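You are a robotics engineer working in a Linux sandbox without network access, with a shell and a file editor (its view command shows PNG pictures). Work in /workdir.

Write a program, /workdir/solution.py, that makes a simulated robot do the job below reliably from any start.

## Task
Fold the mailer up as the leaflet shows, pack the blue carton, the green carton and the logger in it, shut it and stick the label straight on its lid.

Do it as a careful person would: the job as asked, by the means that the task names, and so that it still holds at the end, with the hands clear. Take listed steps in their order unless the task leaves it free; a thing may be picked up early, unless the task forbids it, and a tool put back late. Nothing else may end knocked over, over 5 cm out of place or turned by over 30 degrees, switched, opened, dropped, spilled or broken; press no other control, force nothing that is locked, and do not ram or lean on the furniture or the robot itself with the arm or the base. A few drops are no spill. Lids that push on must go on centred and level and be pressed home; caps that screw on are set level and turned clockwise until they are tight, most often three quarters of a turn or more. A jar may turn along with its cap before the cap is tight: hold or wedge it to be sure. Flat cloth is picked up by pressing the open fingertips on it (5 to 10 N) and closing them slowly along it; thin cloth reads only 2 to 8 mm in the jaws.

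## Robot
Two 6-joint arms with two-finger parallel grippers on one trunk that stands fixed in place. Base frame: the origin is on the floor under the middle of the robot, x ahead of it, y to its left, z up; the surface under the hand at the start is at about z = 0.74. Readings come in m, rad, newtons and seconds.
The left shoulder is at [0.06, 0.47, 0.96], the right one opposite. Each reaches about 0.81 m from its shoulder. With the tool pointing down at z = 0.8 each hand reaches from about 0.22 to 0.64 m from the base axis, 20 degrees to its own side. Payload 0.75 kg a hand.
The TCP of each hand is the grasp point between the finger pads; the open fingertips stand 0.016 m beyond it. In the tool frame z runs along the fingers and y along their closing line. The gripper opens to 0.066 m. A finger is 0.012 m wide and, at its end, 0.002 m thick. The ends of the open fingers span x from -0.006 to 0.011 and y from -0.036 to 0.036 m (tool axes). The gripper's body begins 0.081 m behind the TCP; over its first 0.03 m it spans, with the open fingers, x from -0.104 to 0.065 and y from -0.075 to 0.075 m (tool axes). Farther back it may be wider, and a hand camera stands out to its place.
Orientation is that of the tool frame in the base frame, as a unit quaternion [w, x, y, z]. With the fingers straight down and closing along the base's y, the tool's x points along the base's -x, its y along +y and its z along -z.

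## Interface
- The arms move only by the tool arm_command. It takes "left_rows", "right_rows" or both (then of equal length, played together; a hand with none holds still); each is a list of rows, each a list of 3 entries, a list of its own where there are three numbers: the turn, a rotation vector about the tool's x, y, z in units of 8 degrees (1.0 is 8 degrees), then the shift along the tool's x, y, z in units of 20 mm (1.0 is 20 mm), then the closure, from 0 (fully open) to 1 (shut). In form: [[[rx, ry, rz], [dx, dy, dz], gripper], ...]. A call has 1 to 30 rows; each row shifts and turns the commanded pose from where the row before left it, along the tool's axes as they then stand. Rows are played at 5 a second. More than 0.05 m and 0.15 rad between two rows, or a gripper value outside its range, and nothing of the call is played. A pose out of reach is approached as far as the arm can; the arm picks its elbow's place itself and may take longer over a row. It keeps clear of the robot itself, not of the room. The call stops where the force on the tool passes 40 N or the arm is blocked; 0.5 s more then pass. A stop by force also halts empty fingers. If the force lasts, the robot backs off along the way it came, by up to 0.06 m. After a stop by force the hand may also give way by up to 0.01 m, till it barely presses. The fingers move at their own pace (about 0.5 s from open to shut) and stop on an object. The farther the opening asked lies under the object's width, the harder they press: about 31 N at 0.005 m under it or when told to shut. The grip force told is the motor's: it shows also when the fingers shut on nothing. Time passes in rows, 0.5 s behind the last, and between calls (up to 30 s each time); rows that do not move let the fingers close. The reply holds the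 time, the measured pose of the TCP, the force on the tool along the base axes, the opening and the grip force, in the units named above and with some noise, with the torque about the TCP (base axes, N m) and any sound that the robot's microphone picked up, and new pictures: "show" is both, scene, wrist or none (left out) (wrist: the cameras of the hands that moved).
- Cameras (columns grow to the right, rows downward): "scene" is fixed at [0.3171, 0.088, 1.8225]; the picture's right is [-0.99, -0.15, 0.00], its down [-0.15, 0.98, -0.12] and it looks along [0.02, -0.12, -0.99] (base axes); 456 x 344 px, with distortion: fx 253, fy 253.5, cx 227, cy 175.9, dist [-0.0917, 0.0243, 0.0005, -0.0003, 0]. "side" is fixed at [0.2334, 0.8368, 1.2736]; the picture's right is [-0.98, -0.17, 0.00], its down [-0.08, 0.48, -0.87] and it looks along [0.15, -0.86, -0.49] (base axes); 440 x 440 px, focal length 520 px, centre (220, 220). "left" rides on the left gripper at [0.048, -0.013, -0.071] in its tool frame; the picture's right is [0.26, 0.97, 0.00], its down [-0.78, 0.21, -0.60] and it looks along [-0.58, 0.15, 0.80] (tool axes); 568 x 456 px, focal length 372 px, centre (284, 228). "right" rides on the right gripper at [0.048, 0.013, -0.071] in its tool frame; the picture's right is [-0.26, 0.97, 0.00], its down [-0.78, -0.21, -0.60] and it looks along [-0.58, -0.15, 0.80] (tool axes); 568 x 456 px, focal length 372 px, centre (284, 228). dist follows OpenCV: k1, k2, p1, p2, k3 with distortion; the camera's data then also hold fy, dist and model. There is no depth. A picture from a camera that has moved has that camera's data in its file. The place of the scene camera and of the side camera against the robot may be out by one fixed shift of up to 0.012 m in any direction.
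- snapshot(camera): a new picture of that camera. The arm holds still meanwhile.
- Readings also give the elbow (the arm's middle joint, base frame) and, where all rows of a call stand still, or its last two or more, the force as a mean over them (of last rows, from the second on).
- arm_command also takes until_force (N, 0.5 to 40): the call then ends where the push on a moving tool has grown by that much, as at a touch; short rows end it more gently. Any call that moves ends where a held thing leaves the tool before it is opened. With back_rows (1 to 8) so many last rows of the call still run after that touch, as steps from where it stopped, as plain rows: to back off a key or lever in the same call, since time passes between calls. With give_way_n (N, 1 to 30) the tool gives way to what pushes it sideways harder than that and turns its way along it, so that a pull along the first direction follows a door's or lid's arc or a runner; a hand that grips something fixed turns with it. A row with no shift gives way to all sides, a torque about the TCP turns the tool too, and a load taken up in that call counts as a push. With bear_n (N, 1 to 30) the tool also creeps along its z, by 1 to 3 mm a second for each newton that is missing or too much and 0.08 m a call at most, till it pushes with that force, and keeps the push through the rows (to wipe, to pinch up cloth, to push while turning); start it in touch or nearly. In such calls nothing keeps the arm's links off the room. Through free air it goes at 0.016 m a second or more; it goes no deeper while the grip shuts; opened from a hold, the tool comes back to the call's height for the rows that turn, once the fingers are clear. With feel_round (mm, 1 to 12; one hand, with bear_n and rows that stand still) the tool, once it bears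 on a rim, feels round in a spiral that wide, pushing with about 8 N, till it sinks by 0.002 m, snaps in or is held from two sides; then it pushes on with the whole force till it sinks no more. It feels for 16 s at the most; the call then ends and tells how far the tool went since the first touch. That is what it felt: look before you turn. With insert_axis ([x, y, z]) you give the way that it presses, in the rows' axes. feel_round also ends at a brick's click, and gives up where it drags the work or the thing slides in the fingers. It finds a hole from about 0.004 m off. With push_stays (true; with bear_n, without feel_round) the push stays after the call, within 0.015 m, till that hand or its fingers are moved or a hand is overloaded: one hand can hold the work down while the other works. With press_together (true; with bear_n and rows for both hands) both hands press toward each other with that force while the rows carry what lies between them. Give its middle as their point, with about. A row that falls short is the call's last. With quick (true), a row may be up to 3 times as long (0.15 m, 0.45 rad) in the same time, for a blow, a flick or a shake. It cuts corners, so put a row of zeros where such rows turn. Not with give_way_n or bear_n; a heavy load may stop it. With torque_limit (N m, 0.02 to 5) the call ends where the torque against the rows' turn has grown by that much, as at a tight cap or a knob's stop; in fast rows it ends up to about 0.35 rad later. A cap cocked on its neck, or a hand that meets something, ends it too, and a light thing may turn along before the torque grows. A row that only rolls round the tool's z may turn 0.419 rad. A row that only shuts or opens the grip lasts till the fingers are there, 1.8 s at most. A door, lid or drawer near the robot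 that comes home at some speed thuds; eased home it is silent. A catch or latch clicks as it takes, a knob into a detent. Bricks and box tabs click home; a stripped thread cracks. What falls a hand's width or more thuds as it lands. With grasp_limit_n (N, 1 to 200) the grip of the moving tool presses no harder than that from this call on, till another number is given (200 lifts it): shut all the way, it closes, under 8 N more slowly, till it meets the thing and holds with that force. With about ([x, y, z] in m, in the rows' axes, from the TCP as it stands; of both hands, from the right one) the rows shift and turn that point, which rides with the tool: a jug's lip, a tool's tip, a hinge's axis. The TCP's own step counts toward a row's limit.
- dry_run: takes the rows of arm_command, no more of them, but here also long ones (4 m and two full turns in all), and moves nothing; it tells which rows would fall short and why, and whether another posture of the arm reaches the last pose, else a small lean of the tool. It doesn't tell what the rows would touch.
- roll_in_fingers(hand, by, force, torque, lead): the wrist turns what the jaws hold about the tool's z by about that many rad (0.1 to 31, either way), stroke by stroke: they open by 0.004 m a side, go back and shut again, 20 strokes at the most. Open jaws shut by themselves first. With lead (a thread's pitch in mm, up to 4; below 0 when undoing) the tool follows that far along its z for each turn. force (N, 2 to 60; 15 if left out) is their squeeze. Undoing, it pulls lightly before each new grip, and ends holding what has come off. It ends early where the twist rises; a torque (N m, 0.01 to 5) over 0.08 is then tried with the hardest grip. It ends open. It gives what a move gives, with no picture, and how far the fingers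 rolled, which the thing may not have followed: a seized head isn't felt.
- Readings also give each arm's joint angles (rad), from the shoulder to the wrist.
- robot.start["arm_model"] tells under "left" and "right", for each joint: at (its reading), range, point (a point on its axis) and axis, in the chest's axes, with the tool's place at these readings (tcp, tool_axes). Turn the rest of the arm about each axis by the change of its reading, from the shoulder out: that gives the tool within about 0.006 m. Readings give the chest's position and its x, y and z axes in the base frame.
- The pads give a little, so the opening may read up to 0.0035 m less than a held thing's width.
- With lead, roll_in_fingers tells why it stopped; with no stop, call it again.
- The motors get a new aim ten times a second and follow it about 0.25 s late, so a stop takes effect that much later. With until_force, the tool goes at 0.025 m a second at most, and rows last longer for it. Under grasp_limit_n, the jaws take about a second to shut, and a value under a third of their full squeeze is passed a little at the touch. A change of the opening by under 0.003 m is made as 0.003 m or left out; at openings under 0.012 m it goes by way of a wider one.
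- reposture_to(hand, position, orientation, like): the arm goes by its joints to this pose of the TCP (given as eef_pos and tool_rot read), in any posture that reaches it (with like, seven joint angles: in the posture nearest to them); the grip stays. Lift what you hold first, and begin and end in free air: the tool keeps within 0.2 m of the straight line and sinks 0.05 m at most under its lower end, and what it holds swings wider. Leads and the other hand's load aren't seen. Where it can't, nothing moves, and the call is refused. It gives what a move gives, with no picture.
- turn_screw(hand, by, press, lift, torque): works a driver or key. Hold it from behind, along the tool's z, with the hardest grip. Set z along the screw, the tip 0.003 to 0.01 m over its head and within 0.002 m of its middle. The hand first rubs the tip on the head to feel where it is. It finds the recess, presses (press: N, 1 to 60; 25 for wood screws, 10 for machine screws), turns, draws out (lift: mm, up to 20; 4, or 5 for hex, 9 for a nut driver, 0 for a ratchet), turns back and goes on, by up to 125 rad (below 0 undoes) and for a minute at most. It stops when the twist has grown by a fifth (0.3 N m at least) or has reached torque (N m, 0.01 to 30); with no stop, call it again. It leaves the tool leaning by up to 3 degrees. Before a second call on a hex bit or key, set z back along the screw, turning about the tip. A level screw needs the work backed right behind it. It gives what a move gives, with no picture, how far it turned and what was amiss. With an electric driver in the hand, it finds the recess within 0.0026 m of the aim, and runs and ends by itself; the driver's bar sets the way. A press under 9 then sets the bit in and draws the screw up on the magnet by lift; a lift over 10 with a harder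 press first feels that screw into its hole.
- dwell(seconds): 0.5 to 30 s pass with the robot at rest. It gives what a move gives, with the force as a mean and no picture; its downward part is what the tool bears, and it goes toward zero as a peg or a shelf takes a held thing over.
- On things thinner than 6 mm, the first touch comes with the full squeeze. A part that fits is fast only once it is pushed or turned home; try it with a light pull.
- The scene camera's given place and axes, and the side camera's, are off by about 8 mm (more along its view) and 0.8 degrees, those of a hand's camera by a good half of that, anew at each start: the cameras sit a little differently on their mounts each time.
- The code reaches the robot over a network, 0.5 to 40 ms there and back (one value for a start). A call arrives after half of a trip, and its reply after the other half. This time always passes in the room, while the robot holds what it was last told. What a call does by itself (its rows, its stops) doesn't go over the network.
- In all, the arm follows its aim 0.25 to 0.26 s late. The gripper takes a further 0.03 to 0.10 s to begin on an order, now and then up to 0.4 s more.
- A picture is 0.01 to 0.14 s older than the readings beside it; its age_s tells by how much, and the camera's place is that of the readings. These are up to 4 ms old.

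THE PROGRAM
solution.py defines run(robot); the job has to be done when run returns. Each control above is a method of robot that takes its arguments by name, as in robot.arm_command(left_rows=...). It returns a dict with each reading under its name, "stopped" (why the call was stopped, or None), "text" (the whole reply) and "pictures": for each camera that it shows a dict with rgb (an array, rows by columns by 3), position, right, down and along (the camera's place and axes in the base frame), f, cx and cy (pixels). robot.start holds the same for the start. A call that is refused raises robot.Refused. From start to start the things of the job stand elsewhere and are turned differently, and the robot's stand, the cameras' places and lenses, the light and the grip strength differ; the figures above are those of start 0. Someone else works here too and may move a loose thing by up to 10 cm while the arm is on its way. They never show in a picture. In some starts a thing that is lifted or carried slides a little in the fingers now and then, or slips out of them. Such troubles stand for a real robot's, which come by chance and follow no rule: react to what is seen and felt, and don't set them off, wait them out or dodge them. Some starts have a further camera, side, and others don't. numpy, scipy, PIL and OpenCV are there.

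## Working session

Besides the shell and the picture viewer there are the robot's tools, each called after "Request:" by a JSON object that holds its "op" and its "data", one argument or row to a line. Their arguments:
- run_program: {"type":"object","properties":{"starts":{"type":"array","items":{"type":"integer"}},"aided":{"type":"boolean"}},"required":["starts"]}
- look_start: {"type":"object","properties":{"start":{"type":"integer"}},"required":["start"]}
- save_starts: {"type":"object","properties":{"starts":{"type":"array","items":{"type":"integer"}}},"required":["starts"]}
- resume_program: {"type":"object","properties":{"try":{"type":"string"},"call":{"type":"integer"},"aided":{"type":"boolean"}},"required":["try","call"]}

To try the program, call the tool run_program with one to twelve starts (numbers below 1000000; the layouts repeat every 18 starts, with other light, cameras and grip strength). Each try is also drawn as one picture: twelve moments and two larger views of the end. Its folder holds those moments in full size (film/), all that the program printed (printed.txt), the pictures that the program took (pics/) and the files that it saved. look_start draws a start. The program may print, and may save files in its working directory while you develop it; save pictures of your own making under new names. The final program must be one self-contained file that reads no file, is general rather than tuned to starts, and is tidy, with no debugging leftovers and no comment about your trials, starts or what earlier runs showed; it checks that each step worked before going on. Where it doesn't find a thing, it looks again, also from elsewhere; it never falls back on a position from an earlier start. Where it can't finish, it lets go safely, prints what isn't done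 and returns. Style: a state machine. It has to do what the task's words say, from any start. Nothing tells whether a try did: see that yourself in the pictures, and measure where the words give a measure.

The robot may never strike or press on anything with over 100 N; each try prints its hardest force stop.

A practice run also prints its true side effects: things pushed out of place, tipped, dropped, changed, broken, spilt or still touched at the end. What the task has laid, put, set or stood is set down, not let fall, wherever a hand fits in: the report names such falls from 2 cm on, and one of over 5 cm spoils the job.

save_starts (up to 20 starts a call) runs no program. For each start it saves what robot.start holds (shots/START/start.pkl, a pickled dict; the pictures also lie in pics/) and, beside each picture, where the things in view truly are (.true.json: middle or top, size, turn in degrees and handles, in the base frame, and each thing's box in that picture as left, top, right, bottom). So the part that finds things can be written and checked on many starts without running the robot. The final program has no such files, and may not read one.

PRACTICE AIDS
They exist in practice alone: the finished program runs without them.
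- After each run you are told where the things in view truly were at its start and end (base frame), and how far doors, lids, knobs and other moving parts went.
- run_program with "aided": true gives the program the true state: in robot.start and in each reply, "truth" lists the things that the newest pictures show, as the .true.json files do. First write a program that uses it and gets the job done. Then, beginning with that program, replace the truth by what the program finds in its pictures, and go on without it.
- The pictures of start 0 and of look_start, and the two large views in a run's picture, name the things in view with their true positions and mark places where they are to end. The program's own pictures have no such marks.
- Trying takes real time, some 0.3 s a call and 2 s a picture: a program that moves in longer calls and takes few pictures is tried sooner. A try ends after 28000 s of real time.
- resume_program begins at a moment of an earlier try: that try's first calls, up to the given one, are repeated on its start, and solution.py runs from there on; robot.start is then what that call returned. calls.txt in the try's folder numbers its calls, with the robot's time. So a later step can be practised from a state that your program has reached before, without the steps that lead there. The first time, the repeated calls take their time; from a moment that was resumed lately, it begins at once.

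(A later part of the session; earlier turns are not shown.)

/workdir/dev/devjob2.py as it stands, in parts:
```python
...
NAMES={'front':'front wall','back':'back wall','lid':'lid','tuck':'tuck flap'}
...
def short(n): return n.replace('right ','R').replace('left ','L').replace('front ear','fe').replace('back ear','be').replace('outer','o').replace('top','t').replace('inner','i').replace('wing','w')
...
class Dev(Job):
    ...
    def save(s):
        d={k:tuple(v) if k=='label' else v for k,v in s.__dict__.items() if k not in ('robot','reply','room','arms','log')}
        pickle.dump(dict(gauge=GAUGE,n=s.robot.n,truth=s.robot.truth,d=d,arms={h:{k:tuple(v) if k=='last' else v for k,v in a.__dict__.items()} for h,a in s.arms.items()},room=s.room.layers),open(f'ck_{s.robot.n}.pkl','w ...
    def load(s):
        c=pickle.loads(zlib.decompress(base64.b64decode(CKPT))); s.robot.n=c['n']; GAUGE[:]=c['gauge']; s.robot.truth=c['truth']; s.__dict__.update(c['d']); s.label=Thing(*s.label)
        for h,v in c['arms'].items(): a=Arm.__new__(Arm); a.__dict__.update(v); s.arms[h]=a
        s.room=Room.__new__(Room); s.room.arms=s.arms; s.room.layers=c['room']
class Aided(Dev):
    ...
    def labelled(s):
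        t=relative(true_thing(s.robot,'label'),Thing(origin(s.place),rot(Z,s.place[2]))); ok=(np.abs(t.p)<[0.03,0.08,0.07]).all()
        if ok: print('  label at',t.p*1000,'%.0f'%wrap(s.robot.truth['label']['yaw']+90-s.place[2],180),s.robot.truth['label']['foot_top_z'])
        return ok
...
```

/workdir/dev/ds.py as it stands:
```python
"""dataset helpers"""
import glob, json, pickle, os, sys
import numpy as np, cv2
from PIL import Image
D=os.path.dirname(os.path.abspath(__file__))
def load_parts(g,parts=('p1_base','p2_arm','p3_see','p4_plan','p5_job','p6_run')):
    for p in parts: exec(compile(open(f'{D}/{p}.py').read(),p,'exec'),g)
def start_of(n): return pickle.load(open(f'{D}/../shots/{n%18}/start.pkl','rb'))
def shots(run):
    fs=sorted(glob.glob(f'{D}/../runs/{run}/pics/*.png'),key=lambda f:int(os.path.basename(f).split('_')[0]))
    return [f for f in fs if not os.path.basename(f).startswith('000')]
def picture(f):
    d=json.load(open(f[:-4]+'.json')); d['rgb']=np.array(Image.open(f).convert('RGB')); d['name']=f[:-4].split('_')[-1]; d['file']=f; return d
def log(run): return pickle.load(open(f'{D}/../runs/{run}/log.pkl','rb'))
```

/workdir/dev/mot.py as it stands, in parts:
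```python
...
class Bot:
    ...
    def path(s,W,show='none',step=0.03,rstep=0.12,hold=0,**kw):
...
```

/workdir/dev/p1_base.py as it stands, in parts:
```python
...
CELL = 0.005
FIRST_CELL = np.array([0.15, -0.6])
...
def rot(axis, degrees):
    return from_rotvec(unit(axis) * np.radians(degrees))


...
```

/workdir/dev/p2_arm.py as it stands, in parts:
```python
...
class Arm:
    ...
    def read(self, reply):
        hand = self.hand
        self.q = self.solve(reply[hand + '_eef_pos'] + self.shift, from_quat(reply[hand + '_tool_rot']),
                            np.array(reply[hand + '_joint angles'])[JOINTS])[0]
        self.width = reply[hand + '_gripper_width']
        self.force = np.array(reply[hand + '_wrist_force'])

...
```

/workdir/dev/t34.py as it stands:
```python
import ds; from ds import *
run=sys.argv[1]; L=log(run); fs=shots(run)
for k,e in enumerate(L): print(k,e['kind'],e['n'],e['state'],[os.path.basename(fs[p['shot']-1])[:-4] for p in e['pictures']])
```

```bash
cd /workdir; for s in 18 19 22 26 27 28 30 32; do echo "=== $s"; cut -c1-150 runs/070_start$s/out.txt | grep -v '^  by' | sed -n '/raise the right side wall/,$p' | sed 's/ | / /' | awk '{printf "%s; ", $0} END {print ""}' | sed 's/  */ /g'; done
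```

```text
=== 18
298 raise the right side wall; drag [440. 40. 20.]; [309] front=77 back=72 [437.5 41.9 21. ] ; [326] Rbe=87 Ro=43 Ri=15 [438.5 41.9 21. ] ; 326 raise the left side wall; drag [460. -20. -10.]; [337] Rbe=78 [458.5 -18.1 -9. ] ; [352] front=75 Lo=84 [458.5 -18.1 -9. ] ; 352 roll the left inner wall in; [370] front=91 back=87 Lbe=89 Lfe=90 Lo=90 Lt=78 Li=102 Rbe=96 Rfe=86 [454.5 -16.1 -7. ] ; 370 lock the left side wall; > 374 heard: click, click; [379] front=87 Lt=84 Li=95 [454.5 -15.1 -7. ] ; 379 roll the right inner wall in; drag [410. 100. 10.]; [390] Rfe=83 [409.5 98.9 10. ] ; > 400 heard: click, click; [407] front=89 Rbe=90 Rfe=90 Ro=90 Rt=79 Ri=100 [410.5 98.9 10. ] ; 407 lock the right side wall; [416] back=89 Rt=85 Ri=94 [409.5 96.9 10. ] ; 416 pack the blue carton; drag [410. 100. 0.]; [427] [409.5 100.9 0. ] ; held blue carton [-1.3 0.4 -2.4] tilt 0; [449] [409.5 100.9 0. ] ; in blue carton [ 1. 37. 18.] 0 tilt 0; 449 pack the green carton; held green carton [-0.6 0.3 -1.3] tilt 0; [471] [409.5 109.9 0. ] ; in green carton [ 0. -10. 13.] -1 tilt 0; 471 pack the logger; held logger [ 0.1 0.4 -4.3] tilt 1; [493] [409.5 112.9 0. ] ; in logger [ 4. -41. 12.] 0 tilt 0; 493 fold the left wing in; [510] tuck=-2 Lw=85 [407.5 112.9 0. ] ; 510 fold the right wing in; drag [330. 10. 0.]; [521] [331.5 10.9 1. ] ; [538] Rw=86 [330.5 10.9 0. ] ; 538 bend the tuck flap; [554] lid=-10 tuck=52 [331.5 11.9 0. ] ; 554 shut the lid; drag [400. 70. 20.]; [565] [399.5 68.9 21. ] ; [581] lid=92 tuck=88 Lw=89 Rw=89 [395.5 69.9 23. ] ; 581 stick the label on; label off [-5.9 1.3 5.1] 0.0 53; label off [-6.4 0.9 6.1] 0.0 53; [610] back=91 [394.5 69.9 23. ] ; label at [ -4.5 -20.9 56. ] 0 [0.793, 0.798]; 610 smooth the label; [629] [395.5 67.9 23. ] ; label at [ -3.2 -20.4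 56. ] 0 [0.793, 0.798]; calls 629 real 1502 s; 
=== 19
303 raise the right side wall; drag [440. 20. 0.]; [314] front=76 [435.9 21.1 1. ] ; [329] Rbe=87 Ro=42 Ri=16 [435.9 21.1 1. ] ; 329 raise the left side wall; drag [440. -30. 0.]; [340] [436.9 -28.9 2. ] ; [355] front=74 Lo=43 Rbe=79 [436.9 -28.9 2. ] ; 355 roll the left inner wall in; [373] front=90 back=86 Lbe=89 Lfe=90 Lo=90 Lt=76 Li=103 Rbe=100 Rfe=86 [433.9 -26.9 4. ] ; 373 lock the left side wall; > 377 heard: click, click; [382] front=87 Lt=84 Li=95 [433.9 -26.9 4. ] ; 382 roll the right inner wall in; drag [460. 30. 10.]; [393] Rfe=83 [458.9 30.1 11. ] ; > 403 heard: click, click; [410] front=89 Rbe=90 Rfe=90 Ro=90 Rt=80 Ri=99 [461.9 31.1 12. ] ; 410 lock the right side wall; [419] back=89 Rt=84 Ri=95 [461.9 30.1 12. ] ; 419 pack the blue carton; drag [440. 20. 0.]; [430] [438.9 21.1 0. ] ; held blue carton [-2.2 0.7 0.3] tilt 0; [452] [438.9 21.1 0. ] ; in blue carton [ 1. 38. 18.] 0 tilt 0; 452 pack the green carton; drag [430. 50. 0.]; [463] [428.9 51.1 0. ] ; held green carton [-1.5 1. -1.4] tilt 0; [485] [428.9 61.1 0. ] ; in green carton [ 1. -11. 13.] -1 tilt 0; 485 pack the logger; held logger [-2.4 0.9 0. ] tilt 0; [507] [427.9 64.1 -1. ] ; in logger [ 2.8 -48. 21. ] 0 tilt 38; 507 fold the left wing in; [524] tuck=-2 Lw=84 [425.9 64.1 0. ] ; 524 fold the right wing in; drag [350. -10. 0.]; [535] [349.9 -7.9 1. ] ; [552] Rw=86 [348.9 -7.9 0. ] ; 552 bend the tuck flap; [568] lid=-10 tuck=52 [349.9 -7.9 0. ] ; 568 shut the lid; drag [400. 90. 20.]; [579] [398.9 89.1 20. ] ; [595] lid=91 tuck=88 Lw=89 Rw=89 [399.9 89.1 19. ] ; 595 stick the label on; label off [-4.1 -1.4 -0. ] 0.0 54; label off [-3.8 -1.1 0.8] 0.0 53; [624] back=91 [399.9 89.1 19. ] ; label at [ 0.4 -20.2 56. ] 0 [0.794, 0.798]; 624 smooth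 the label; [643] [399.9 89.1 19. ] ; label at [ 0.4 -20.2 56. ] 0 [0.794, 0.798]; calls 643 real 1601 s; 
=== 22
407 raise the right side wall; drag [460. 20. 10.]; [418] front=79 [458.2 20. 11. ] ; [433] Rbe=86 Ro=41 [458.2 20. 11. ] ; 433 raise the left side wall; drag [450. -10. -10.]; [444] [449.2 -9. -8. ] ; [459] front=76 Lo=43 Li=14 Rbe=79 [449.2 -10. -8. ] ; 459 roll the left inner wall in; [477] front=90 back=90 Lbe=90 Lfe=90 Lo=90 Lt=75 Li=104 Rbe=108 Rfe=86 [448.2 -11. -8. ] ; 477 lock the left side wall; > 481 heard: click, click; [486] front=87 back=87 Lt=83 Li=96 [449.2 -11. -8. ] ; 486 roll the right inner wall in; drag [460. 50. 10.]; [497] Rfe=83 [461.2 51. 11. ] ; [514] Rbe=90 Rfe=90 Ro=90 Rt=77 Ri=102 [463.2 52. 11. ] ; 514 lock the right side wall; > 518 heard: click, click; [523] front=89 back=89 Rt=84 Ri=95 [463.2 50. 11. ] ; 523 pack the blue carton; drag [440. 50. 0.]; [534] [440.2 53. 1. ] ; held blue carton [ 1.8 0.9 -0.5] tilt 1; [557] [441.2 52. 1. ] ; in blue carton [-0.3 38. 18. ] 0 tilt 0; 557 pack the green carton; held green carton [1.6 0.9 0.5] tilt 0; [580] [440.2 66. -1. ] ; in green carton [ 2.2 -11. 13. ] 1 tilt 0; 580 pack the logger; held logger [ 1.7 1.2 -0.9] tilt 1; [603] [439.2 68. -1. ] ; in logger [ 1.9 -50. 21. ] 0 tilt 34; 603 fold the left wing in; [620] tuck=-3 Lw=85 [438.2 69. 0. ] ; 620 fold the right wing in; drag [360. -10. 0.]; [631] [361.2 -7. 1. ] ; [648] Rw=86 [360.2 -8. 1. ] ; 648 bend the tuck flap; [664] lid=-9 tuck=51 [362.2 -7. 2. ] ; 664 shut the lid; drag [400. 70. 20.]; [675] [401.2 73. 20. ] ; [691] lid=91 tuck=88 Lw=89 Rw=89 [403.2 74. 19. ] ; 691 stick the label on; label off [-3.8 -0.6 3.5] 0.0 53; label off [-4.6 -0.5 2.7] 0.0 53; [720] back=91 [403.2 74. 19. ] ; label at [ -1.5 -19.6 56. ] 0 [0.794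, 0.798]; 720 smooth the label; [739] [404.2 74. 19. ] ; label at [ -1.8 -20.5 56. ] 0 [0.794, 0.798]; calls 739 real 1758 s; 
=== 26
264 raise the right side wall; drag [440. 30. 0.]; [275] front=75 [436.2 30.4 0. ] ; [290] front=73 Rbe=88 Ro=43 Ri=15 [436.2 30.4 0. ] ; 290 raise the left side wall; drag [420. -0. 0.]; [301] front=75 [418.2 2.4 1. ] ; [316] front=73 Lo=44 Rbe=81 [418.2 3.4 1. ] ; 316 roll the left inner wall in; drag [450. -20. -20.]; [327] front=75 [445.2 -18.6 -19. ] ; [346] front=89 back=90 Lbe=89 Lfe=90 Lo=90 Lt=78 Li=101 Rbe=111 Rfe=84 [446.2 -18.6 -20. ] ; 346 lock the left side wall; > 350 heard: click, click; [355] front=87 back=87 Lt=87 Li=92 [446.2 -18.6 -20. ] ; 355 roll the right inner wall in; drag [460. 20. 10.]; [366] Rfe=82 [460.2 21.4 10. ] ; [383] Rbe=90 Rfe=90 Ro=90 Rt=78 Ri=101 [462.2 22.4 11. ] ; 383 lock the right side wall; > 387 heard: click, click; [392] front=89 back=89 Rt=84 Ri=95 [462.2 21.4 11. ] ; 392 pack the blue carton; drag [440. 10. 0.]; [403] [439.2 11.4 0. ] ; held blue carton [ 1.8 1.2 -1.4] tilt 0; [427] [440.2 10.4 0. ] ; in blue carton [ 0. 39. 18.] -1 tilt 0; 427 pack the green carton; drag [430. 40. 0.]; [438] [429.2 40.4 0. ] ; held green carton [-1.4 0.5 0.5] tilt 0; [460] [430.2 52.4 -1. ] ; in green carton [ -0.8 -11. 13. ] 0 tilt 0; 460 pack the logger; held logger [-2.8 0.6 -1.4] tilt 0; [482] [428.2 53.4 -1. ] ; in logger [ 3.8 -47.9 21. ] 0 tilt 38; 482 fold the left wing in; [499] tuck=-4 Lw=85 [428.2 53.4 -1. ] ; 499 fold the right wing in; drag [380. -40. 0.]; [510] [381.2 -38.6 0. ] ; [527] Rw=85 [380.2 -39.6 -1. ] ; 527 bend the tuck flap; drag [370. -40. -10.]; [538] [370.2 -39.6 -10. ] ; [554] lid=-10 tuck=52 [372.2 -39.6 -8. ] ; 554 shut the lid; drag [400. 70. 20.]; [565] [398.2 69.4 20. ] ; [583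] back=91 lid=91 tuck=88 Lw=89 Rw=89 [407.2 71.4 14. ] ; 583 stick the label on; label off [-207.4 -326.4 -48.5] -14.0 0; stick the label on: no label in hand; [600] [407.2 71.4 14. ] ; label off [-4.2 2.3 0.6] 0.0 53; label off [-3.9 2.4 0.7] 0.0 53; [630] [406.2 71.4 14. ] ; label at [ 1. -20.9 56. ] 0 [0.794, 0.798]; 630 smooth the label; [649] [407.2 70.4 14. ] ; label at [ 1. -20.9 56. ] 0 [0.794, 0.798]; calls 649 real 1547 s; 
=== 27
254 raise the right side wall; drag [460. 80. 10.]; [265] front=78 [455.9 79.2 10. ] ; [280] front=76 Rbe=87 Ro=85 Ri=15 [455.9 78.2 10. ] ; 280 raise the left side wall; drag [420. 10. 0.]; [291] front=78 Ro=42 [416.9 10.2 1. ] ; [306] front=76 Lo=43 Rbe=78 [417.9 11.2 1. ] ; 306 roll the left inner wall in; drag [440. -10. -20.]; [317] front=78 [441.9 -7.8 -18. ] ; [336] front=88 back=88 Lbe=89 Lfe=90 Lo=90 Lt=78 Li=101 Rbe=108 Rfe=102 [440.9 -9.8 -19. ] ; 336 lock the left side wall; > 340 heard: click, click; [345] Lt=86 Li=94 [441.9 -7.8 -19. ] ; 345 roll the right inner wall in; drag [350. 130. 10.]; [356] Rfe=83 [349.9 129.2 10. ] ; [373] Rbe=90 Rfe=90 Ro=90 Rt=76 Ri=103 [352.9 130.2 11. ] ; 373 lock the right side wall; > 377 heard: click, click; [382] front=89 back=89 Rt=82 Ri=97 [352.9 131.2 11. ] ; 382 pack the blue carton; held blue carton [0.7 1. 2.2] tilt 0; [405] [353.9 130.2 11. ] ; in blue carton [-0. 36.7 18. ] 0 tilt 0; 405 pack the green carton; held green carton [3.2 0.8 0.6] tilt 0; [428] [349.9 148.2 9. ] ; in green carton [ 1.8 -14.5 13. ] 2 tilt 0; 428 pack the logger; held logger [2. 0.7 1.7] tilt 0; [451] [346.9 153.2 9. ] ; in logger [ 2.6 -54.1 21. ] 0 tilt 35; 451 fold the left wing in; [468] tuck=-2 Lw=84 [344.9 153.2 10. ] ; 468 fold the right wing in; drag [340. -0. 0.]; [479] [340.9 0.2 0. ] ; [496] Rw=86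 [340.9 0.2 0. ] ; 496 bend the tuck flap; [512] lid=-9 tuck=52 [341.9 0.2 0. ] ; 512 shut the lid; drag [400. 70. 20.]; [523] [398.9 71.2 20. ] ; [539] lid=91 tuck=88 Lw=89 Rw=89 [399.9 71.2 19. ] ; 539 stick the label on; label off [-5.2 -2. 3.9] 0.0 54; label off [-5.6 -1.3 4. ] 1.0 54; [568] back=91 [399.9 71.2 19. ] ; label at [ -4.3 -21.8 56. ] 0 [0.793, 0.798]; 568 smooth the label; [587] [399.9 71.2 19. ] ; label at [ -4.3 -21.8 56. ] 0 [0.793, 0.798]; calls 587 real 1496 s; 
=== 28
290 raise the right side wall; drag [450. 60. 10.]; [301] front=76 [448. 61.9 12. ] ; [316] front=74 Rbe=87 Ro=43 [449. 61.9 12. ] ; 316 raise the left side wall; drag [420. 10. 0.]; [327] front=76 [418. 12.9 3. ] ; [342] Lo=85 Li=14 Rbe=79 [419. 13.9 3. ] ; 342 roll the left inner wall in; drag [460. -10. -20.]; [353] Lo=43 [458. -7.1 -18. ] ; [372] front=91 back=88 Lbe=89 Lfe=90 Lo=90 Lt=77 Li=102 Rbe=107 Rfe=86 [459. -9.1 -19. ] ; 372 lock the left side wall; > 376 heard: click, click; [381] front=87 back=87 Lt=86 Li=93 [458. -8.1 -18. ] ; 381 roll the right inner wall in; drag [440. 80. 10.]; [392] Rfe=83 [439. 81.9 11. ] ; [409] Rbe=90 Rfe=90 Ro=90 Rt=76 Ri=103 [440. 82.9 12. ] ; 409 lock the right side wall; > 413 heard: click, click; [418] front=89 back=89 Rt=86 Ri=93 [440. 80.9 12. ] ; 418 pack the blue carton; drag [430. 70. 0.]; [429] [430. 69.9 1. ] ; held blue carton [-4.6 0.8 2.5] tilt 0; [452] [431. 68.9 1. ] ; in blue carton [-0.4 37. 18. ] 0 tilt 0; 452 pack the green carton; held green carton [-2.2 0.4 1.7] tilt 0; [475] [431. 77.9 1. ] ; in green carton [ -0.2 -11. 13. ] 0 tilt 0; 475 pack the logger; held logger [-2.7 0.9 3.7] tilt 0; [497] [429. 79.9 1. ] ; in logger [ 4.1 -51.1 12. ] 1 tilt 0; 497 fold the left wing in; [514] tuck=-3 Lw=85 [427. 80.9 2. ] ; 514 fold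 the right wing in; drag [370. -20. 0.]; [525] [370. -18.1 1. ] ; [542] Rw=85 [369. -18.1 0. ] ; 542 bend the tuck flap; [558] lid=-11 tuck=53 [369. -19.1 1. ] ; 558 shut the lid; drag [400. 70. 20.]; [569] [399. 70.9 20. ] ; [585] lid=91 tuck=88 Lw=89 Rw=89 [399. 70.9 20. ] ; 585 stick the label on; label off [-5.5 2.3 3.1] 1.0 54; label off [-5.3 1.7 3.2] 1.0 53; [614] back=91 [399. 71.9 20. ] ; label at [ -4.6 -18.5 56. ] 1 [0.793, 0.798]; 614 smooth the label; [633] [399. 71.9 20. ] ; label at [ -4.6 -18.5 56. ] 1 [0.793, 0.798]; calls 633 real 1491 s; 
=== 30
311 raise the right side wall; drag [350. 140. 10.]; [322] front=75 [348.4 136.4 8. ] ; [337] Rbe=87 Ro=43 Ri=16 [349.4 135.4 8. ] ; 337 raise the left side wall; drag [410. 10. 0.]; [348] Rbe=82 [406.4 9.4 0. ] ; [363] front=73 Lo=85 [406.4 9.4 0. ] ; 363 roll the left inner wall in; drag [460. -10. -20.]; [374] front=75 Lo=43 [459.4 -7.6 -18. ] ; [393] front=90 back=89 Lbe=90 Lfe=90 Lo=90 Lt=74 Li=105 Rbe=115 Rfe=86 [459.4 -9.6 -19. ] ; 393 lock the left side wall; > 397 heard: click, click; [402] front=87 back=87 Lt=85 Li=95 [459.4 -8.6 -19. ] ; 402 roll the right inner wall in; drag [360. 120. 10.]; [413] Rfe=82 [359.4 117.4 10. ] ; [430] Rbe=90 Rfe=90 Ro=90 Rt=77 Ri=102 [360.4 118.4 11. ] ; 430 lock the right side wall; > 434 heard: click, click; [439] front=89 back=89 Rt=85 Ri=94 [361.4 117.4 11. ] ; 439 pack the blue carton; drag [360. 120. 0.]; [450] [359.4 120.4 0. ] ; held blue carton [ 2. -0.1 1.9] tilt 0; [473] [360.4 120.4 0. ] ; in blue carton [-1. 36. 18.] 0 tilt 0; 473 pack the green carton; held green carton [ 1.7 -0.3 2.2] tilt 0; [496] [359.4 136.4 -1. ] ; in green carton [ 2.2 -13. 13. ] 0 tilt 0; 496 pack the logger; held logger [1.3 0. 1.9] tilt 0; [519] [357.4 137.4 -1. ] ; in logger [ 2.9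 -50. 21. ] -1 tilt 36; 519 fold the left wing in; [536] tuck=-3 Lw=85 [356.4 138.4 -1. ] ; 536 fold the right wing in; drag [340. -0. 0.]; [547] [338.4 -0.6 0. ] ; [564] tuck=2 Rw=83 [337.4 -0.6 -1. ] ; 564 bend the tuck flap; [580] lid=-11 tuck=53 [338.4 -0.6 0. ] ; 580 shut the lid; drag [400. 80. 20.]; [591] [399.4 79.4 19. ] ; [607] lid=91 tuck=88 Lw=89 Rw=89 [399.4 80.4 19. ] ; 607 stick the label on; label off [-8.5 -1.8 5.6] 0.0 53; label off [-8.4 -2.2 6.6] 0.0 53; [636] back=91 [399.4 80.4 19. ] ; label at [ -6.5 -22.1 56. ] 0 [0.793, 0.798]; 636 smooth the label; [655] [398.4 80.4 19. ] ; label at [ -5.6 -22.4 56. ] 0 [0.793, 0.798]; calls 655 real 1630 s; 
=== 32
327 raise the right side wall; drag [460. 90. -10.]; [338] front=78 [456.4 91.5 -10. ] ; [353] Rbe=87 Ro=43 [456.4 91.5 -10. ] ; 353 raise the left side wall; drag [460. -30. 0.]; [364] [457.4 -28.5 1. ] ; [379] front=76 Lo=43 Li=16 Rbe=78 [460.4 -26.5 1. ] ; 379 roll the left inner wall in; [397] front=90 back=86 Lbe=89 Lfe=90 Lo=90 Lt=75 Li=104 Rbe=94 Rfe=97 [458.4 -24.5 2. ] ; 397 lock the left side wall; > 401 heard: click, click; [406] front=87 Lt=83 Li=96 [458.4 -24.5 2. ] ; 406 roll the right inner wall in; drag [400. 100. 10.]; [417] Rfe=83 [398.4 97.5 9. ] ; [434] Rbe=90 Rfe=90 Ro=90 Rt=75 Ri=104 [401.4 98.5 10. ] ; 434 lock the right side wall; > 438 heard: click, click; [443] front=89 back=89 Rt=86 Ri=94 [400.4 94.5 11. ] ; 443 pack the blue carton; drag [400. 90. 0.]; [454] [399.4 90.5 0. ] ; held blue carton [ 0.8 1.1 -3.7] tilt 1; [477] [400.4 89.5 -1. ] ; in blue carton [-0.6 36. 18. ] 0 tilt 0; 477 pack the green carton; held green carton [-0.4 1.5 -0.2] tilt 0; [500] [401.4 99.5 -1. ] ; in green carton [ 2.2 -11. 13. ] -1 tilt 0; 500 pack the logger; held logger [-0.2 0.5 0.7] tilt 1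; [523] [399.4 101.5 -1. ] ; in logger [ 1.9 -49. 21. ] -1 tilt 35; 523 fold the left wing in; [540] tuck=-0 Lw=84 [398.4 102.5 0. ] ; 540 fold the right wing in; drag [340. -0. 0.]; [551] [339.4 2.5 0. ] ; [568] tuck=-2 Rw=85 [338.4 2.5 -1. ] ; 568 bend the tuck flap; [584] lid=-10 tuck=52 [339.4 3.5 -2. ] ; 584 shut the lid; drag [400. 70. 20.]; [595] [400.4 67.5 19. ] ; [611] lid=91 tuck=88 Lw=89 Rw=89 [401.4 68.5 18. ] ; 611 stick the label on; label off [ -61.3 -237.6 -120.5] -70.0 0; stick the label on: no label in hand; [628] back=91 [401.4 68.5 18. ] ; > 633 stopped in row 7 (right hand): the force on the tool passed its limit at 40 N (the readings are from after the stop); the commanded pose is n; stick the label on: a move was stopped; [638] [401.4 68.5 18. ] ; label off [ -61.9 -238.1 -118.3] -70.0 0; stick the label on: no label in hand; [655] [401.4 68.5 18. ] ; > 660 stopped in row 7 (right hand): the force on the tool passed its limit at 40 N (the readings are from after the stop); the commanded pose is n; stick the label on: a move was stopped; [665] [401.4 68.5 18. ] ; Traceback (most recent call last):; File "solution.py", line 1604, in run2; if state.name not in SKIP: job.achieve(state); ~~~~~~~~~~~^^^^^^^; File "solution.py", line 1502, in achieve; raise Trouble(state.name); <run_path>.Trouble: stick the label on; ; calls 665 real 1644 s; 
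```

```bash
cd /workdir; for s in 23; do echo "=== $s"; cut -c1-150 runs/070_start$s/out.txt | grep -v '^  by' | sed 's/ | / /' | awk '{printf "%s; ", $0} END {print ""}' | sed 's/  */ /g'; done; ls runs/070_start23 runs/070_start23/film; head -3 runs/070_start*/out.txt | grep survey
```

```text
=== 23
survey [0. 0.3 0.1] [283. 15.3 0.1]; [30] [283. 15.3 0. ] ; 30 pry the left side flap; slide [330. -20. 0.]; [46] [328. -12.7 -1. ] ; [61] Li=16 [329. -18.7 -1. ] ; 61 pry the right side flap; [76] Ri=16 [330. -10.7 -1. ] ; 76 pry the front wall; slide [370. -20. 20.]; [94] [371. -20.7 20. ] ; [109] front=13 [375. -18.7 20. ] ; 109 raise the front wall; [124] front=73 [382. -17.7 23. ] ; 124 pry the tuck flap; drag [330. -90. -20.]; [135] [331. -87.7 -18. ] ; [150] tuck=14 [323. -82.7 -18. ] ; 150 raise the back wall; [174] back=77 Li=12 [325. -81.7 -17. ] ; 174 fold the left back ear in; drag [350. -80. -10.]; [185] back=74 [348. -76.7 -9. ] ; [200] back=70 Lbe=79 [350. -74.7 -9. ] ; 200 fold the left front ear in; [215] front=71 Lfe=79 [350. -73.7 -8. ] ; 215 fold the right back ear in; drag [430. -10. 0.]; [226] front=73 [424. -7.7 1. ] ; [241] Rbe=78 [425. -8.7 2. ] ; 241 fold the right front ear in; [256] front=70 Rfe=80 [427. -10.7 1. ] ; 256 raise the right side wall; > 262 stopped in row 4 (right hand): the force on the tool passed its limit at 40 N (the readings are from after the stop); the commanded pose is n; raise the right side wall: a move was stopped; [268] [423. -9.7 2. ] ; > 275 stopped in row 6 (right hand): the force on the tool passed its limit at 40 N (the readings are from after the stop); the commanded pose is n; raise the right side wall: a move was stopped; [281] [422. -10.7 2. ] ; > 287 stopped in row 4 (right hand): the force on the tool passed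 its limit at 40 N (the readings are from after the stop); the commanded pose is n; raise the right side wall: a move was stopped; [293] [420. -10.7 2. ] ; Traceback (most recent call last):; File "solution.py", line 1604, in run2; if state.name not in SKIP: job.achieve(state); ~~~~~~~~~~~^^^^^^^; File "solution.py", line 1502, in achieve; raise Trouble(state.name); <run_path>.Trouble: raise the right side wall; ; calls 293 real 679 s; 
runs/070_start23:
calls.txt
ck_109.pkl
ck_124.pkl
ck_150.pkl
ck_174.pkl
ck_200.pkl
ck_215.pkl
ck_241.pkl
ck_256.pkl
ck_30.pkl
ck_61.pkl
ck_76.pkl
film
film.png
log.pkl
out.txt
pics
printed.txt
solution.py

runs/070_start23/film:
00_0s.png
01_42s.png
02_76s.png
03_100s.png
04_138s.png
05_181s.png
06_235s.png
07_314s.png
08_402s.png
09_450s.png
10_503s.png
11_548s.png
survey [-0.5 -1.1 -0. ] [333.5 -29.1 -24. ]
survey [ 0.9  1.1 -0.6] [327.9  30.1 -38.6]
survey [-1.4  1.5 -0.2] [351.6  70.5  -2.2]
survey [0.2 0.  0.3] [324.2 -40.  -35.7]
survey [0.  0.3 0.1] [283.   15.3   0.1]
survey [ 0.2  0.1 -0.5] [331.2  71.1  -0.5]
survey [ 1.2 -1.6 -0.5] [274.2  51.4 -31.5]
survey [-0.1  0.2 -0.2] [371.9  25.2 -12.2]
survey [ 0.  -0.1  0. ] [258.   21.9  15. ]
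survey [ 0.4  1.4 -0. ] [333.4 112.4   1. ]
survey [ 0.4  0.5 -0.1] [339.4  22.5  20.9]
survey [ 2.1 -0.2 -0. ] [282.1 -17.2  16. ]
```

```bash
cd /workdir; cat > dev/t40.py <<'E'
import sys; sys.path.insert(0,'/workdir/dev')
from ds import *
load_parts(globals()); exec(open('/workdir/dev/devjob2.py').read())
for s in (18,19,22,26,27,28,30,32,20,24,33):
    L=log(f'070_start{s}')
    e=[x for x in L if x['state']=='roll the left inner wall in' and x['kind']=='confirm'][0]
    a={k:e['truth']['mailer '+v]['now'] for k,v in NAMES.items()}
    m=e['truth']['mailer']
    print(s,e['n'],np.round(e['place']*[1000,1000,1]),' '.join(f'{short(k)}={v:.0f}' for k,v in a.items() if abs(v)>3),'gauge',e['gauge']*1000)
E
python3 dev/t40.py; cat ck.sh; sed -n 1,12p runs/070_start20/calls.txt | cut -c1-200; sed -n 311,332p runs/070_start20/calls.txt | cut -c1-200
```

```text
18 355 [459. -18.  -9.] front=75 back=72 tuck=16 Lbe=79 Lfe=79 Lo=43 Li=17 Rbe=78 Rfe=81 Ro=43 Ri=15 gauge [-0.5 -1.1  0. ]
19 358 [437. -29.   2.] front=74 back=69 tuck=13 Lbe=77 Lfe=79 Lo=43 Li=17 Rbe=79 Rfe=82 Ro=42 Ri=16 gauge [0.9 1.1 0. ]
22 462 [449. -10.  -8.] front=76 back=69 tuck=11 Lbe=77 Lfe=78 Lo=43 Li=14 Rbe=79 Rfe=81 Ro=41 Ri=18 gauge [0.2 0.  0. ]
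26 318 [418.   3.   1.] front=73 back=71 tuck=12 Lbe=77 Lfe=79 Lo=44 Li=15 Rbe=81 Rfe=78 Ro=43 Ri=15 gauge [ 1.2 -1.6  0. ]
27 308 [418.  11.   1.] front=76 back=68 tuck=15 Lbe=77 Lfe=80 Lo=43 Li=16 Rbe=78 Rfe=79 Ro=42 Ri=15 gauge [-0.1  0.2  0. ]
28 344 [419.  14.   3.] front=74 back=71 tuck=17 Lbe=77 Lfe=81 Lo=43 Li=14 Rbe=79 Rfe=79 Ro=43 Ri=17 gauge [ 0.  -0.1  0. ]
30 365 [406.   9.   0.] front=73 back=68 tuck=18 Lbe=78 Lfe=79 Lo=43 Li=16 Rbe=82 Rfe=80 Ro=43 Ri=16 gauge [0.4 1.4 0. ]
32 382 [460. -26.   1.] front=76 back=70 tuck=16 Lbe=78 Lfe=79 Lo=43 Li=16 Rbe=78 Rfe=81 Ro=43 Ri=16 gauge [0.4 0.5 0. ]
20 302 [416.  16.   2.] front=73 back=69 tuck=13 Lbe=78 Lfe=81 Lo=42 Li=17 Rbe=78 Rfe=80 Ro=43 Ri=16 gauge [-1.4  1.5  0. ]
24 303 [404. -32.  -1.] front=74 back=70 tuck=15 Lbe=78 Lfe=79 Lo=42 Li=16 Rbe=78 Rfe=80 Ro=42 Ri=16 gauge [0.2 0.1 0. ]
33 360 [419.   4.   1.] front=74 back=67 tuck=14 Lbe=78 Lfe=79 Lo=43 Li=16 Rbe=82 Rfe=79 Ro=43 Ri=16 gauge [ 2.1 -0.2  0. ]
#!/bin/sh
# ck.sh runs/xxx N : embed checkpoint in solution.py
python3 -c "
import base64,zlib,sys
open('/workdir/solution.py','a').write('\nCKPT=%r\n'%base64.b64encode(zlib.compress(open('/workdir/$1/ck_$2.pkl','rb').read())).decode())"
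1 4.2 s arm_command
2 4.3 s snapshot
3 4.3 s snapshot
4 8.6 s arm_command
5 8.6 s snapshot
6 11.2 s arm_command
7 11.2 s snapshot
8 17.0 s arm_command
9 17.0 s snapshot
10 21.4 s arm_command
11 21.4 s snapshot
12 26.0 s arm_command
311 607.5 s snapshot
312 614.2 s arm_command
313 616.3 s arm_command
314 616.4 s snapshot
315 616.4 s snapshot
316 617.6 s arm_command
317 621.1 s arm_command
318 622.3 s arm_command
319 624.8 s arm_command
320 630.2 s arm_command
321 632.0 s arm_command
322 633.9 s arm_command
323 636.1 s arm_command
324 637.3 s arm_command
325 639.6 s arm_command
326 646.2 s arm_command
327 648.6 s arm_command
328 648.6 s snapshot
329 648.7 s snapshot
330 648.7 s snapshot
331 655.4 s arm_command
332 657.5 s arm_command
```

```bash
cd /workdir; cat dev/mont.py; ls runs/070_start24/pics | grep png | sort -n | sed -n '120,140p' | tr '\n' ' '; python3 dev/t34.py 070_start24 | tail -12; ls runs/070_start24/film runs/070_start33/film runs/070_start20/film; sed -n '312,332p' runs/070_start24/calls.txt | tr '\n' ';'
```

```text
import sys,glob,os
from PIL import Image,ImageDraw
def mont(files,out='/workdir/v/a.png',cols=3,scale=1.0,flip=True):
    ims=[]
    for f in files:
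        im=Image.open(f).convert('RGB')
        if flip and ('left' in os.path.basename(f) or 'right' in os.path.basename(f)): im=im.rotate(180)
        w=int(568*scale); im=im.resize((w,int(im.height*w/im.width)),Image.LANCZOS) if im.width/im.height>1.1 else im.resize((int(456*scale),int(456*scale)),Image.LANCZOS)
        ImageDraw.Draw(im).text((3,3),os.path.basename(f)[:-4],fill=(255,255,0)); ims.append(im)
    w=max(i.width for i in ims);h=max(i.height for i in ims)
    W=Image.new('RGB',(w*cols,h*((len(ims)+cols-1)//cols)))
    for k,im in enumerate(ims): W.paste(im,((k%cols)*w,(k//cols)*h))
    W.save(out)
if __name__=='__main__':
    a=sys.argv[1:]; cols=int(a[0]); sc=float(a[1]); mont([f for f in a[2:] if f.endswith(".png")],cols=cols,scale=sc)
389_left.png 396_left.png 397_right.png 398_scene.png 401_right.png 402_left.png 416_left.png 417_right.png 418_scene.png 38 confirm 289 raise the left side wall ['322_right', '323_left']
39 inspect 301 raise the left side wall ['334_left', '335_right', '336_scene']
40 confirm 303 roll the left inner wall in ['338_left']
41 inspect 312 roll the left inner wall in ['345_left', '346_right', '347_scene']
42 confirm 316 roll the left inner wall in ['350_right', '351_left']
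43 inspect 331 roll the left inner wall in ['365_left', '366_right', '367_scene']
44 confirm 335 roll the left inner wall in ['370_right', '371_left']
45 inspect 350 roll the left inner wall in ['385_left', '386_right', '387_scene']
46 confirm 352 roll the left inner wall in ['389_left']
47 inspect 361 roll the left inner wall in ['396_left', '397_right', '398_scene']
48 confirm 365 roll the left inner wall in ['401_right', '402_left']
49 inspect 380 roll the left inner wall in ['416_left', '417_right', '418_scene']
runs/070_start20/film:
00_0s.png
01_58s.png
02_90s.png
03_139s.png
04_209s.png
05_287s.png
06_366s.png
07_470s.png
08_535s.png
09_608s.png
10_688s.png
11_735s.png

runs/070_start24/film:
00_0s.png
01_58s.png
02_103s.png
03_140s.png
04_209s.png
05_287s.png
06_398s.png
07_478s.png
08_551s.png
09_606s.png
10_689s.png
11_746s.png

runs/070_start33/film:
00_0s.png
01_56s.png
02_96s.png
03_149s.png
04_212s.png
05_306s.png
06_445s.png
07_500s.png
08_563s.png
09_633s.png
10_724s.png
11_788s.png
312 605.9 s snapshot;313 612.5 s arm_command;314 614.7 s arm_command;315 614.7 s snapshot;316 614.7 s snapshot;317 615.9 s arm_command;318 619.5 s arm_command;319 620.6 s arm_command;320 623.2 s arm_command;321 629.1 s arm_command;322 630.9 s arm_command;323 632.8 s arm_command;324 635.0 s arm_command;325 636.1 s arm_command;326 638.5 s arm_command;327 645.2 s arm_command;328 647.6 s arm_command;329 647.6 s snapshot;330 647.7 s snapshot;331 647.7 s snapshot;332 654.4 s arm_command;
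```

```bash
cd /workdir; P=runs/070_start24/pics; python3 dev/mont.py 3 0.9 $P/350_right.png $P/351_left.png $P/347_scene.png $P/365_left.png $P/366_right.png $P/367_scene.png
```

```text
(no output)
```

View /workdir/v/a.png

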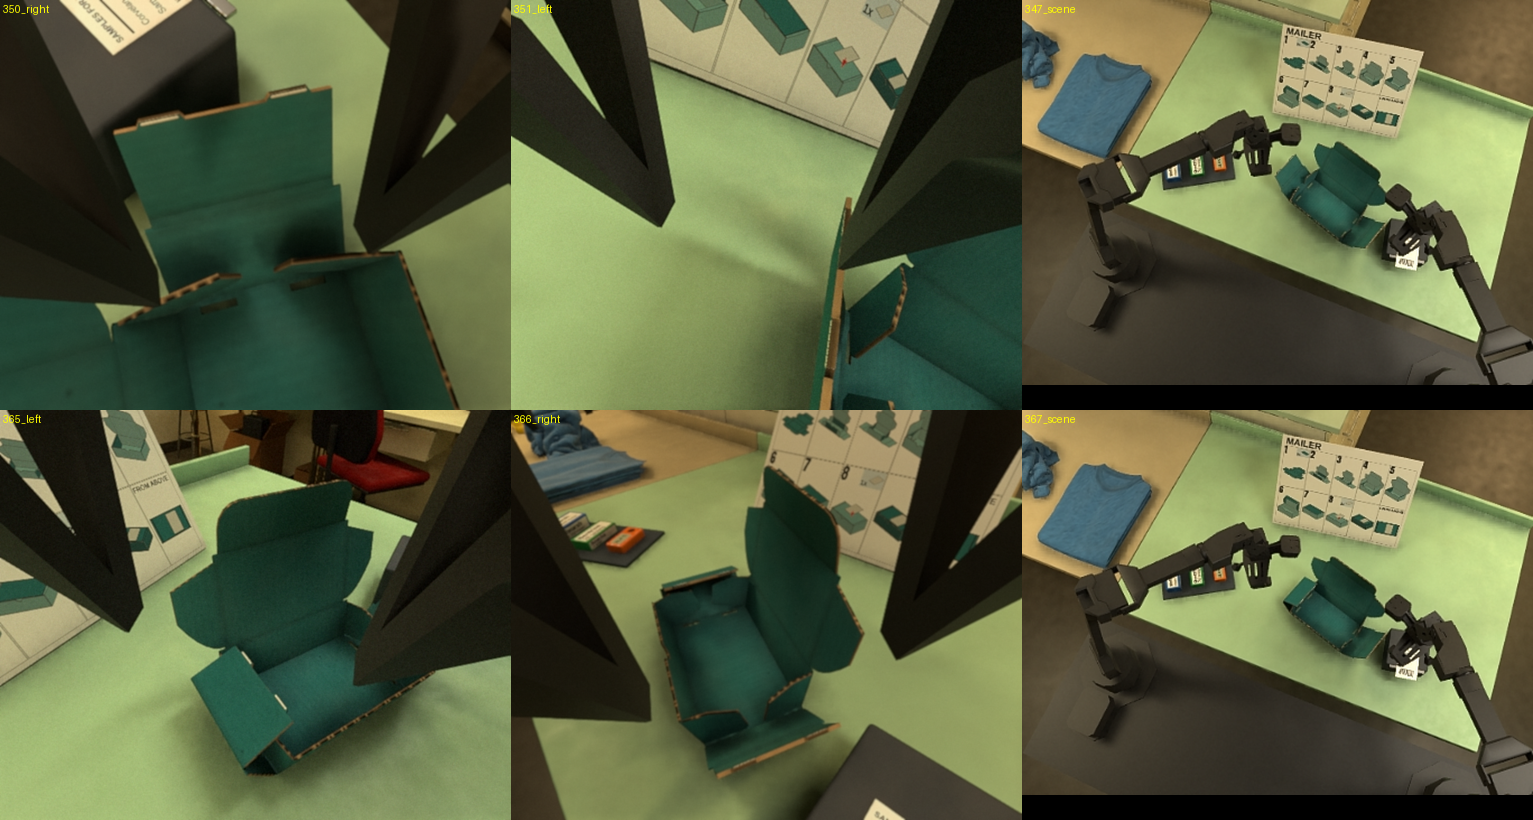

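```bash
cd /workdir; cat > dev/t41.py <<'E'
import sys; sys.path.insert(0,'/workdir/dev')
from ds import *
load_parts(globals()); exec(open('/workdir/dev/devjob2.py').read())
tiles=[]
for s in (23,18,19,20,22,24,26,27,28,30,32,33):
    c=pickle.load(open(sorted(glob.glob(f'/workdir/runs/070_start{s}/ck_*.pkl'))[0],'rb'))
    im=np.zeros((140,240,3),np.uint8)
    for k,(top,d) in enumerate(c['room']): im[...,k]=(d==0)*200
    im=cv2.resize(im,None,fx=2,fy=2,interpolation=0)
    for n,t in c['truth'].items():
        if n.startswith('mailer') or 'centre' not in t or 'size' not in t: continue
        if s==23: print(n,t['centre'],t['size'],t.get('yaw'),t.get('foot_top_z'))
        sx,sy=t['size'][:2]; P=np.array([[a*sx/2,b*sy/2,0] for a,b in((1,1),(1,-1),(-1,-1),(-1,1))])@rot(Z,t.get('yaw',0)).T+t['centre']
        cv2.polylines(im,[np.round(((P[:,:2]-FIRST_CELL)/CELL+.5)[:,::-1]*2).astype(np.int32)],True,(255,255,255))
    im=im[::-1,::-1].copy(); cv2.putText(im,str(s),(5,15),0,.5,(255,255,0)); tiles.append(im)
Image.fromarray(np.vstack([np.hstack(tiles[i:i+3]) for i in range(0,12,3)])).save('/workdir/v/a.png')
E
python3 dev/t41.py
```

```text
blue carton [0.377, 0.322, 0.763] [0.092, 0.044, 0.03] -94.0 [0.748, 0.778]
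green carton [0.303, 0.328, 0.758] [0.082, 0.04, 0.02] -94.0 [0.748, 0.768]
logger [0.231, 0.334, 0.757] [0.07, 0.036, 0.018] -94.0 [0.748, 0.766]
label [0.35, -0.379, 0.815] [0.06, 0.09, 0.0] -61.0 [0.814, 0.816]
sample board [0.303, 0.328, 0.744] [0.13, 0.23, 0.008] -94.0 [0.74, 0.748]
label feeder [0.383, -0.361, 0.777] [0.12, 0.118, 0.075] -61.0 [0.74, 0.815]
```

View /workdir/v/a.png

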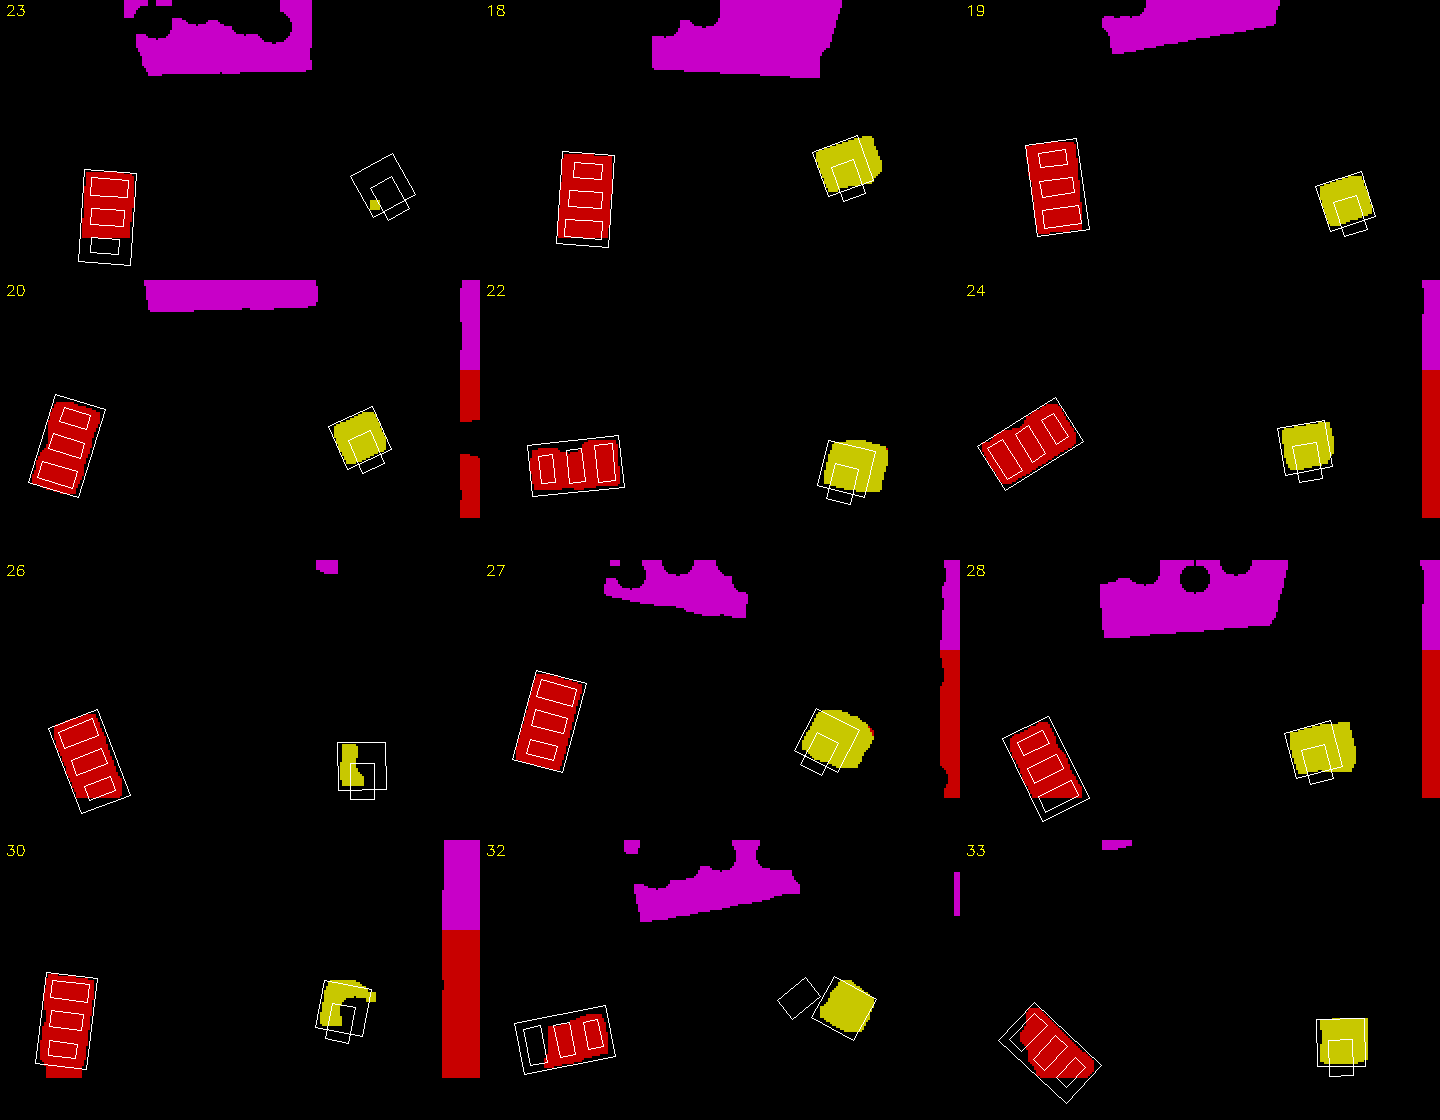

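```bash
cd /workdir; cat > dev/t42.py <<'E'
import sys; sys.path.insert(0,'/workdir/dev')
from ds import *
for s in (18,19,20,22,23,24,26,27,28,30,32,33):
    L=log(f'070_start{s}'); last={}
    for e in L:
        for n in ('label','label feeder','sample board','blue carton','green carton','logger'):
            t=e['truth'].get(n)
            if not t: continue
            c=np.array(t['centre'])
            if n in last and np.linalg.norm(c-last[n])>0.003 and not (e['state'] or '').startswith(('pack','stick','smooth','fold the left wing','fold the right wing','bend','shut')): print(s,e['n'],e['kind'],e['state'],n,last[n],'->',c,t['yaw'])
            last[n]=c
E
python3 dev/t42.py; cut -c1-150 runs/070_start32/out.txt | head -30;  cut -c1-150 runs/070_start22/out.txt | head -60 | tr '\n' ';'
```

```text
32 78 inspect pry the right side flap label [ 0.392 -0.294  0.815] -> [ 0.338 -0.204  1.01 ] -123.0
32 81 confirm pry the front wall label [ 0.338 -0.204  1.01 ] -> [ 0.455 -0.138  0.829] 156.0
32 94 inspect pry the front wall label [ 0.455 -0.138  0.829] -> [ 0.45  -0.202  0.749] -142.0
32 125 inspect raise the front wall label [ 0.45  -0.201  0.748] -> [ 0.441 -0.19   0.745] -142.0
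32 199 inspect pry the tuck flap label [ 0.441 -0.19   0.744] -> [ 0.441 -0.19   0.74 ] -142.0
survey [ 0.4  0.5 -0.1] [339.4  22.5  20.9]
  [30]  | [339.4  22.5  21. ] 
30 pry the left side flap
  slide [340. -10.   0.]
  [48]  | [340.4 -10.5   0. ] 
  [63] Li=15 | [341.4 -18.5   0. ] 
63 pry the right side flap
  [78] Ri=14 | [343.4 -11.5   0. ] 
78 pry the front wall
  slide [380. -10.  10.]
  [94]  | [391.4   9.5  -1. ] 
  by left
  [109] front=20 | [396.4   7.5   0. ] 
109 raise the front wall
  slide [390.  -0. -20.]
  [125]  | [394.4   0.5 -19. ] 
  by left
  [140] front=78 | [396.4  -1.5 -21. ] 
140 pry the tuck flap
  drag [380. -10. -40.]
  [151] Rbe=-4 | [394.4   0.5 -33. ] tilt 1
  drag [380. -10. -40.]
  [162]  | [393.4   1.5 -32. ] tilt 1
  drag [380. -10. -40.]
  [173] Rbe=-8 | [392.4   2.5 -33. ] tilt 1
  drag [380. -10. -40.]
  [184] Rbe=-0 | [377.4  -7.5 -40. ] tilt 2
  by right
  [199] tuck=15 | [371.4  -3.5 -40. ] 
199 raise the back wall
survey [0.2 0.  0.3] [324.2 -40.  -35.7];  [30]  | [324.2 -40.  -36. ] ;30 pry the left side flap;  slide [360. -30. -20.];  [46]  | [361.2 -29.  -23. ] ;  [61] Li=13 | [360.2 -32.  -23. ] ;61 pry the right side flap;  [76] Ri=17 | [366.2 -21.  -23. ] ;76 pry the front wall;  slide [390. -20.   0.];  [93]  | [392.2 -20.   -1. ] ;  by right;  [108] front=19 | [399.2 -17.   -1. ] ;108 raise the front wall;  slide [450. -30. -10.];  [125]  | [451.2 -30.   -9. ] ;  by left;  [140] front=78 | [452.2 -31.  -10. ] ;140 pry the tuck flap;  drag [360. -60. -30.];  [151] front=75 Ri=19 | [382.2 -40.  -19. ] ;  drag [360. -60. -30.];  [162] front=78 | [379.2 -40.  -19. ] ;  drag [360. -60. -30.];  [173]  | [379.2 -40.  -20. ] ;  drag [360. -60. -30.];  [184] Ri=20 | [378.2 -41.  -22. ] ;  by right;pry the tuck flap: the right hand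 cannot reach [ 0.6 -0.2  0.8];  [191]  | [378.2 -41.  -22. ] ;  drag [360. -60. -30.];  [202]  | [378.2 -41.  -22. ] ;  drag [360. -60. -30.];  [213]  | [378.2 -41.  -22. ] ;  drag [360. -60. -30.];  [224]  | [379.2 -41.  -22. ] ;  drag [360. -60. -30.];  [235]  | [378.2 -41.  -22. ] ;  by right;pry the tuck flap: the right hand cannot reach [ 0.6 -0.2  0.8];  [242]  | [378.2 -41.  -22. ] ;  drag [360. -60. -30.];  [253]  | [377.2 -41.  -23. ] ;  drag [360. -60. -30.];  [264]  | [378.2 -41.  -23. ] ;  drag [360. -60. -30.];  [275] Ri=19 | [359.2 -57.  -28. ] ;  by right;  [290] tuck=9 | [354.2 -54.  -29. ] ;290 raise the back wall;  drag [320. -30.   0.];  [301]  | [316.2 -31.    1. ] ;  by right;  [325] back=77 tuck=11 Li=11 | [316.2 -31.    1. ] ;325 fold the left back ear in;  drag [370. -30. -10.];  [336] back=74 | [366.2 -26.  -10. ] ;  [351] back=70 Lbe=77 | [368.2 -24.  -10. ] ;351 fold the left front ear in;  [366] front=76 Lfe=78 | [369.2 -23.  -10. ] ;
```

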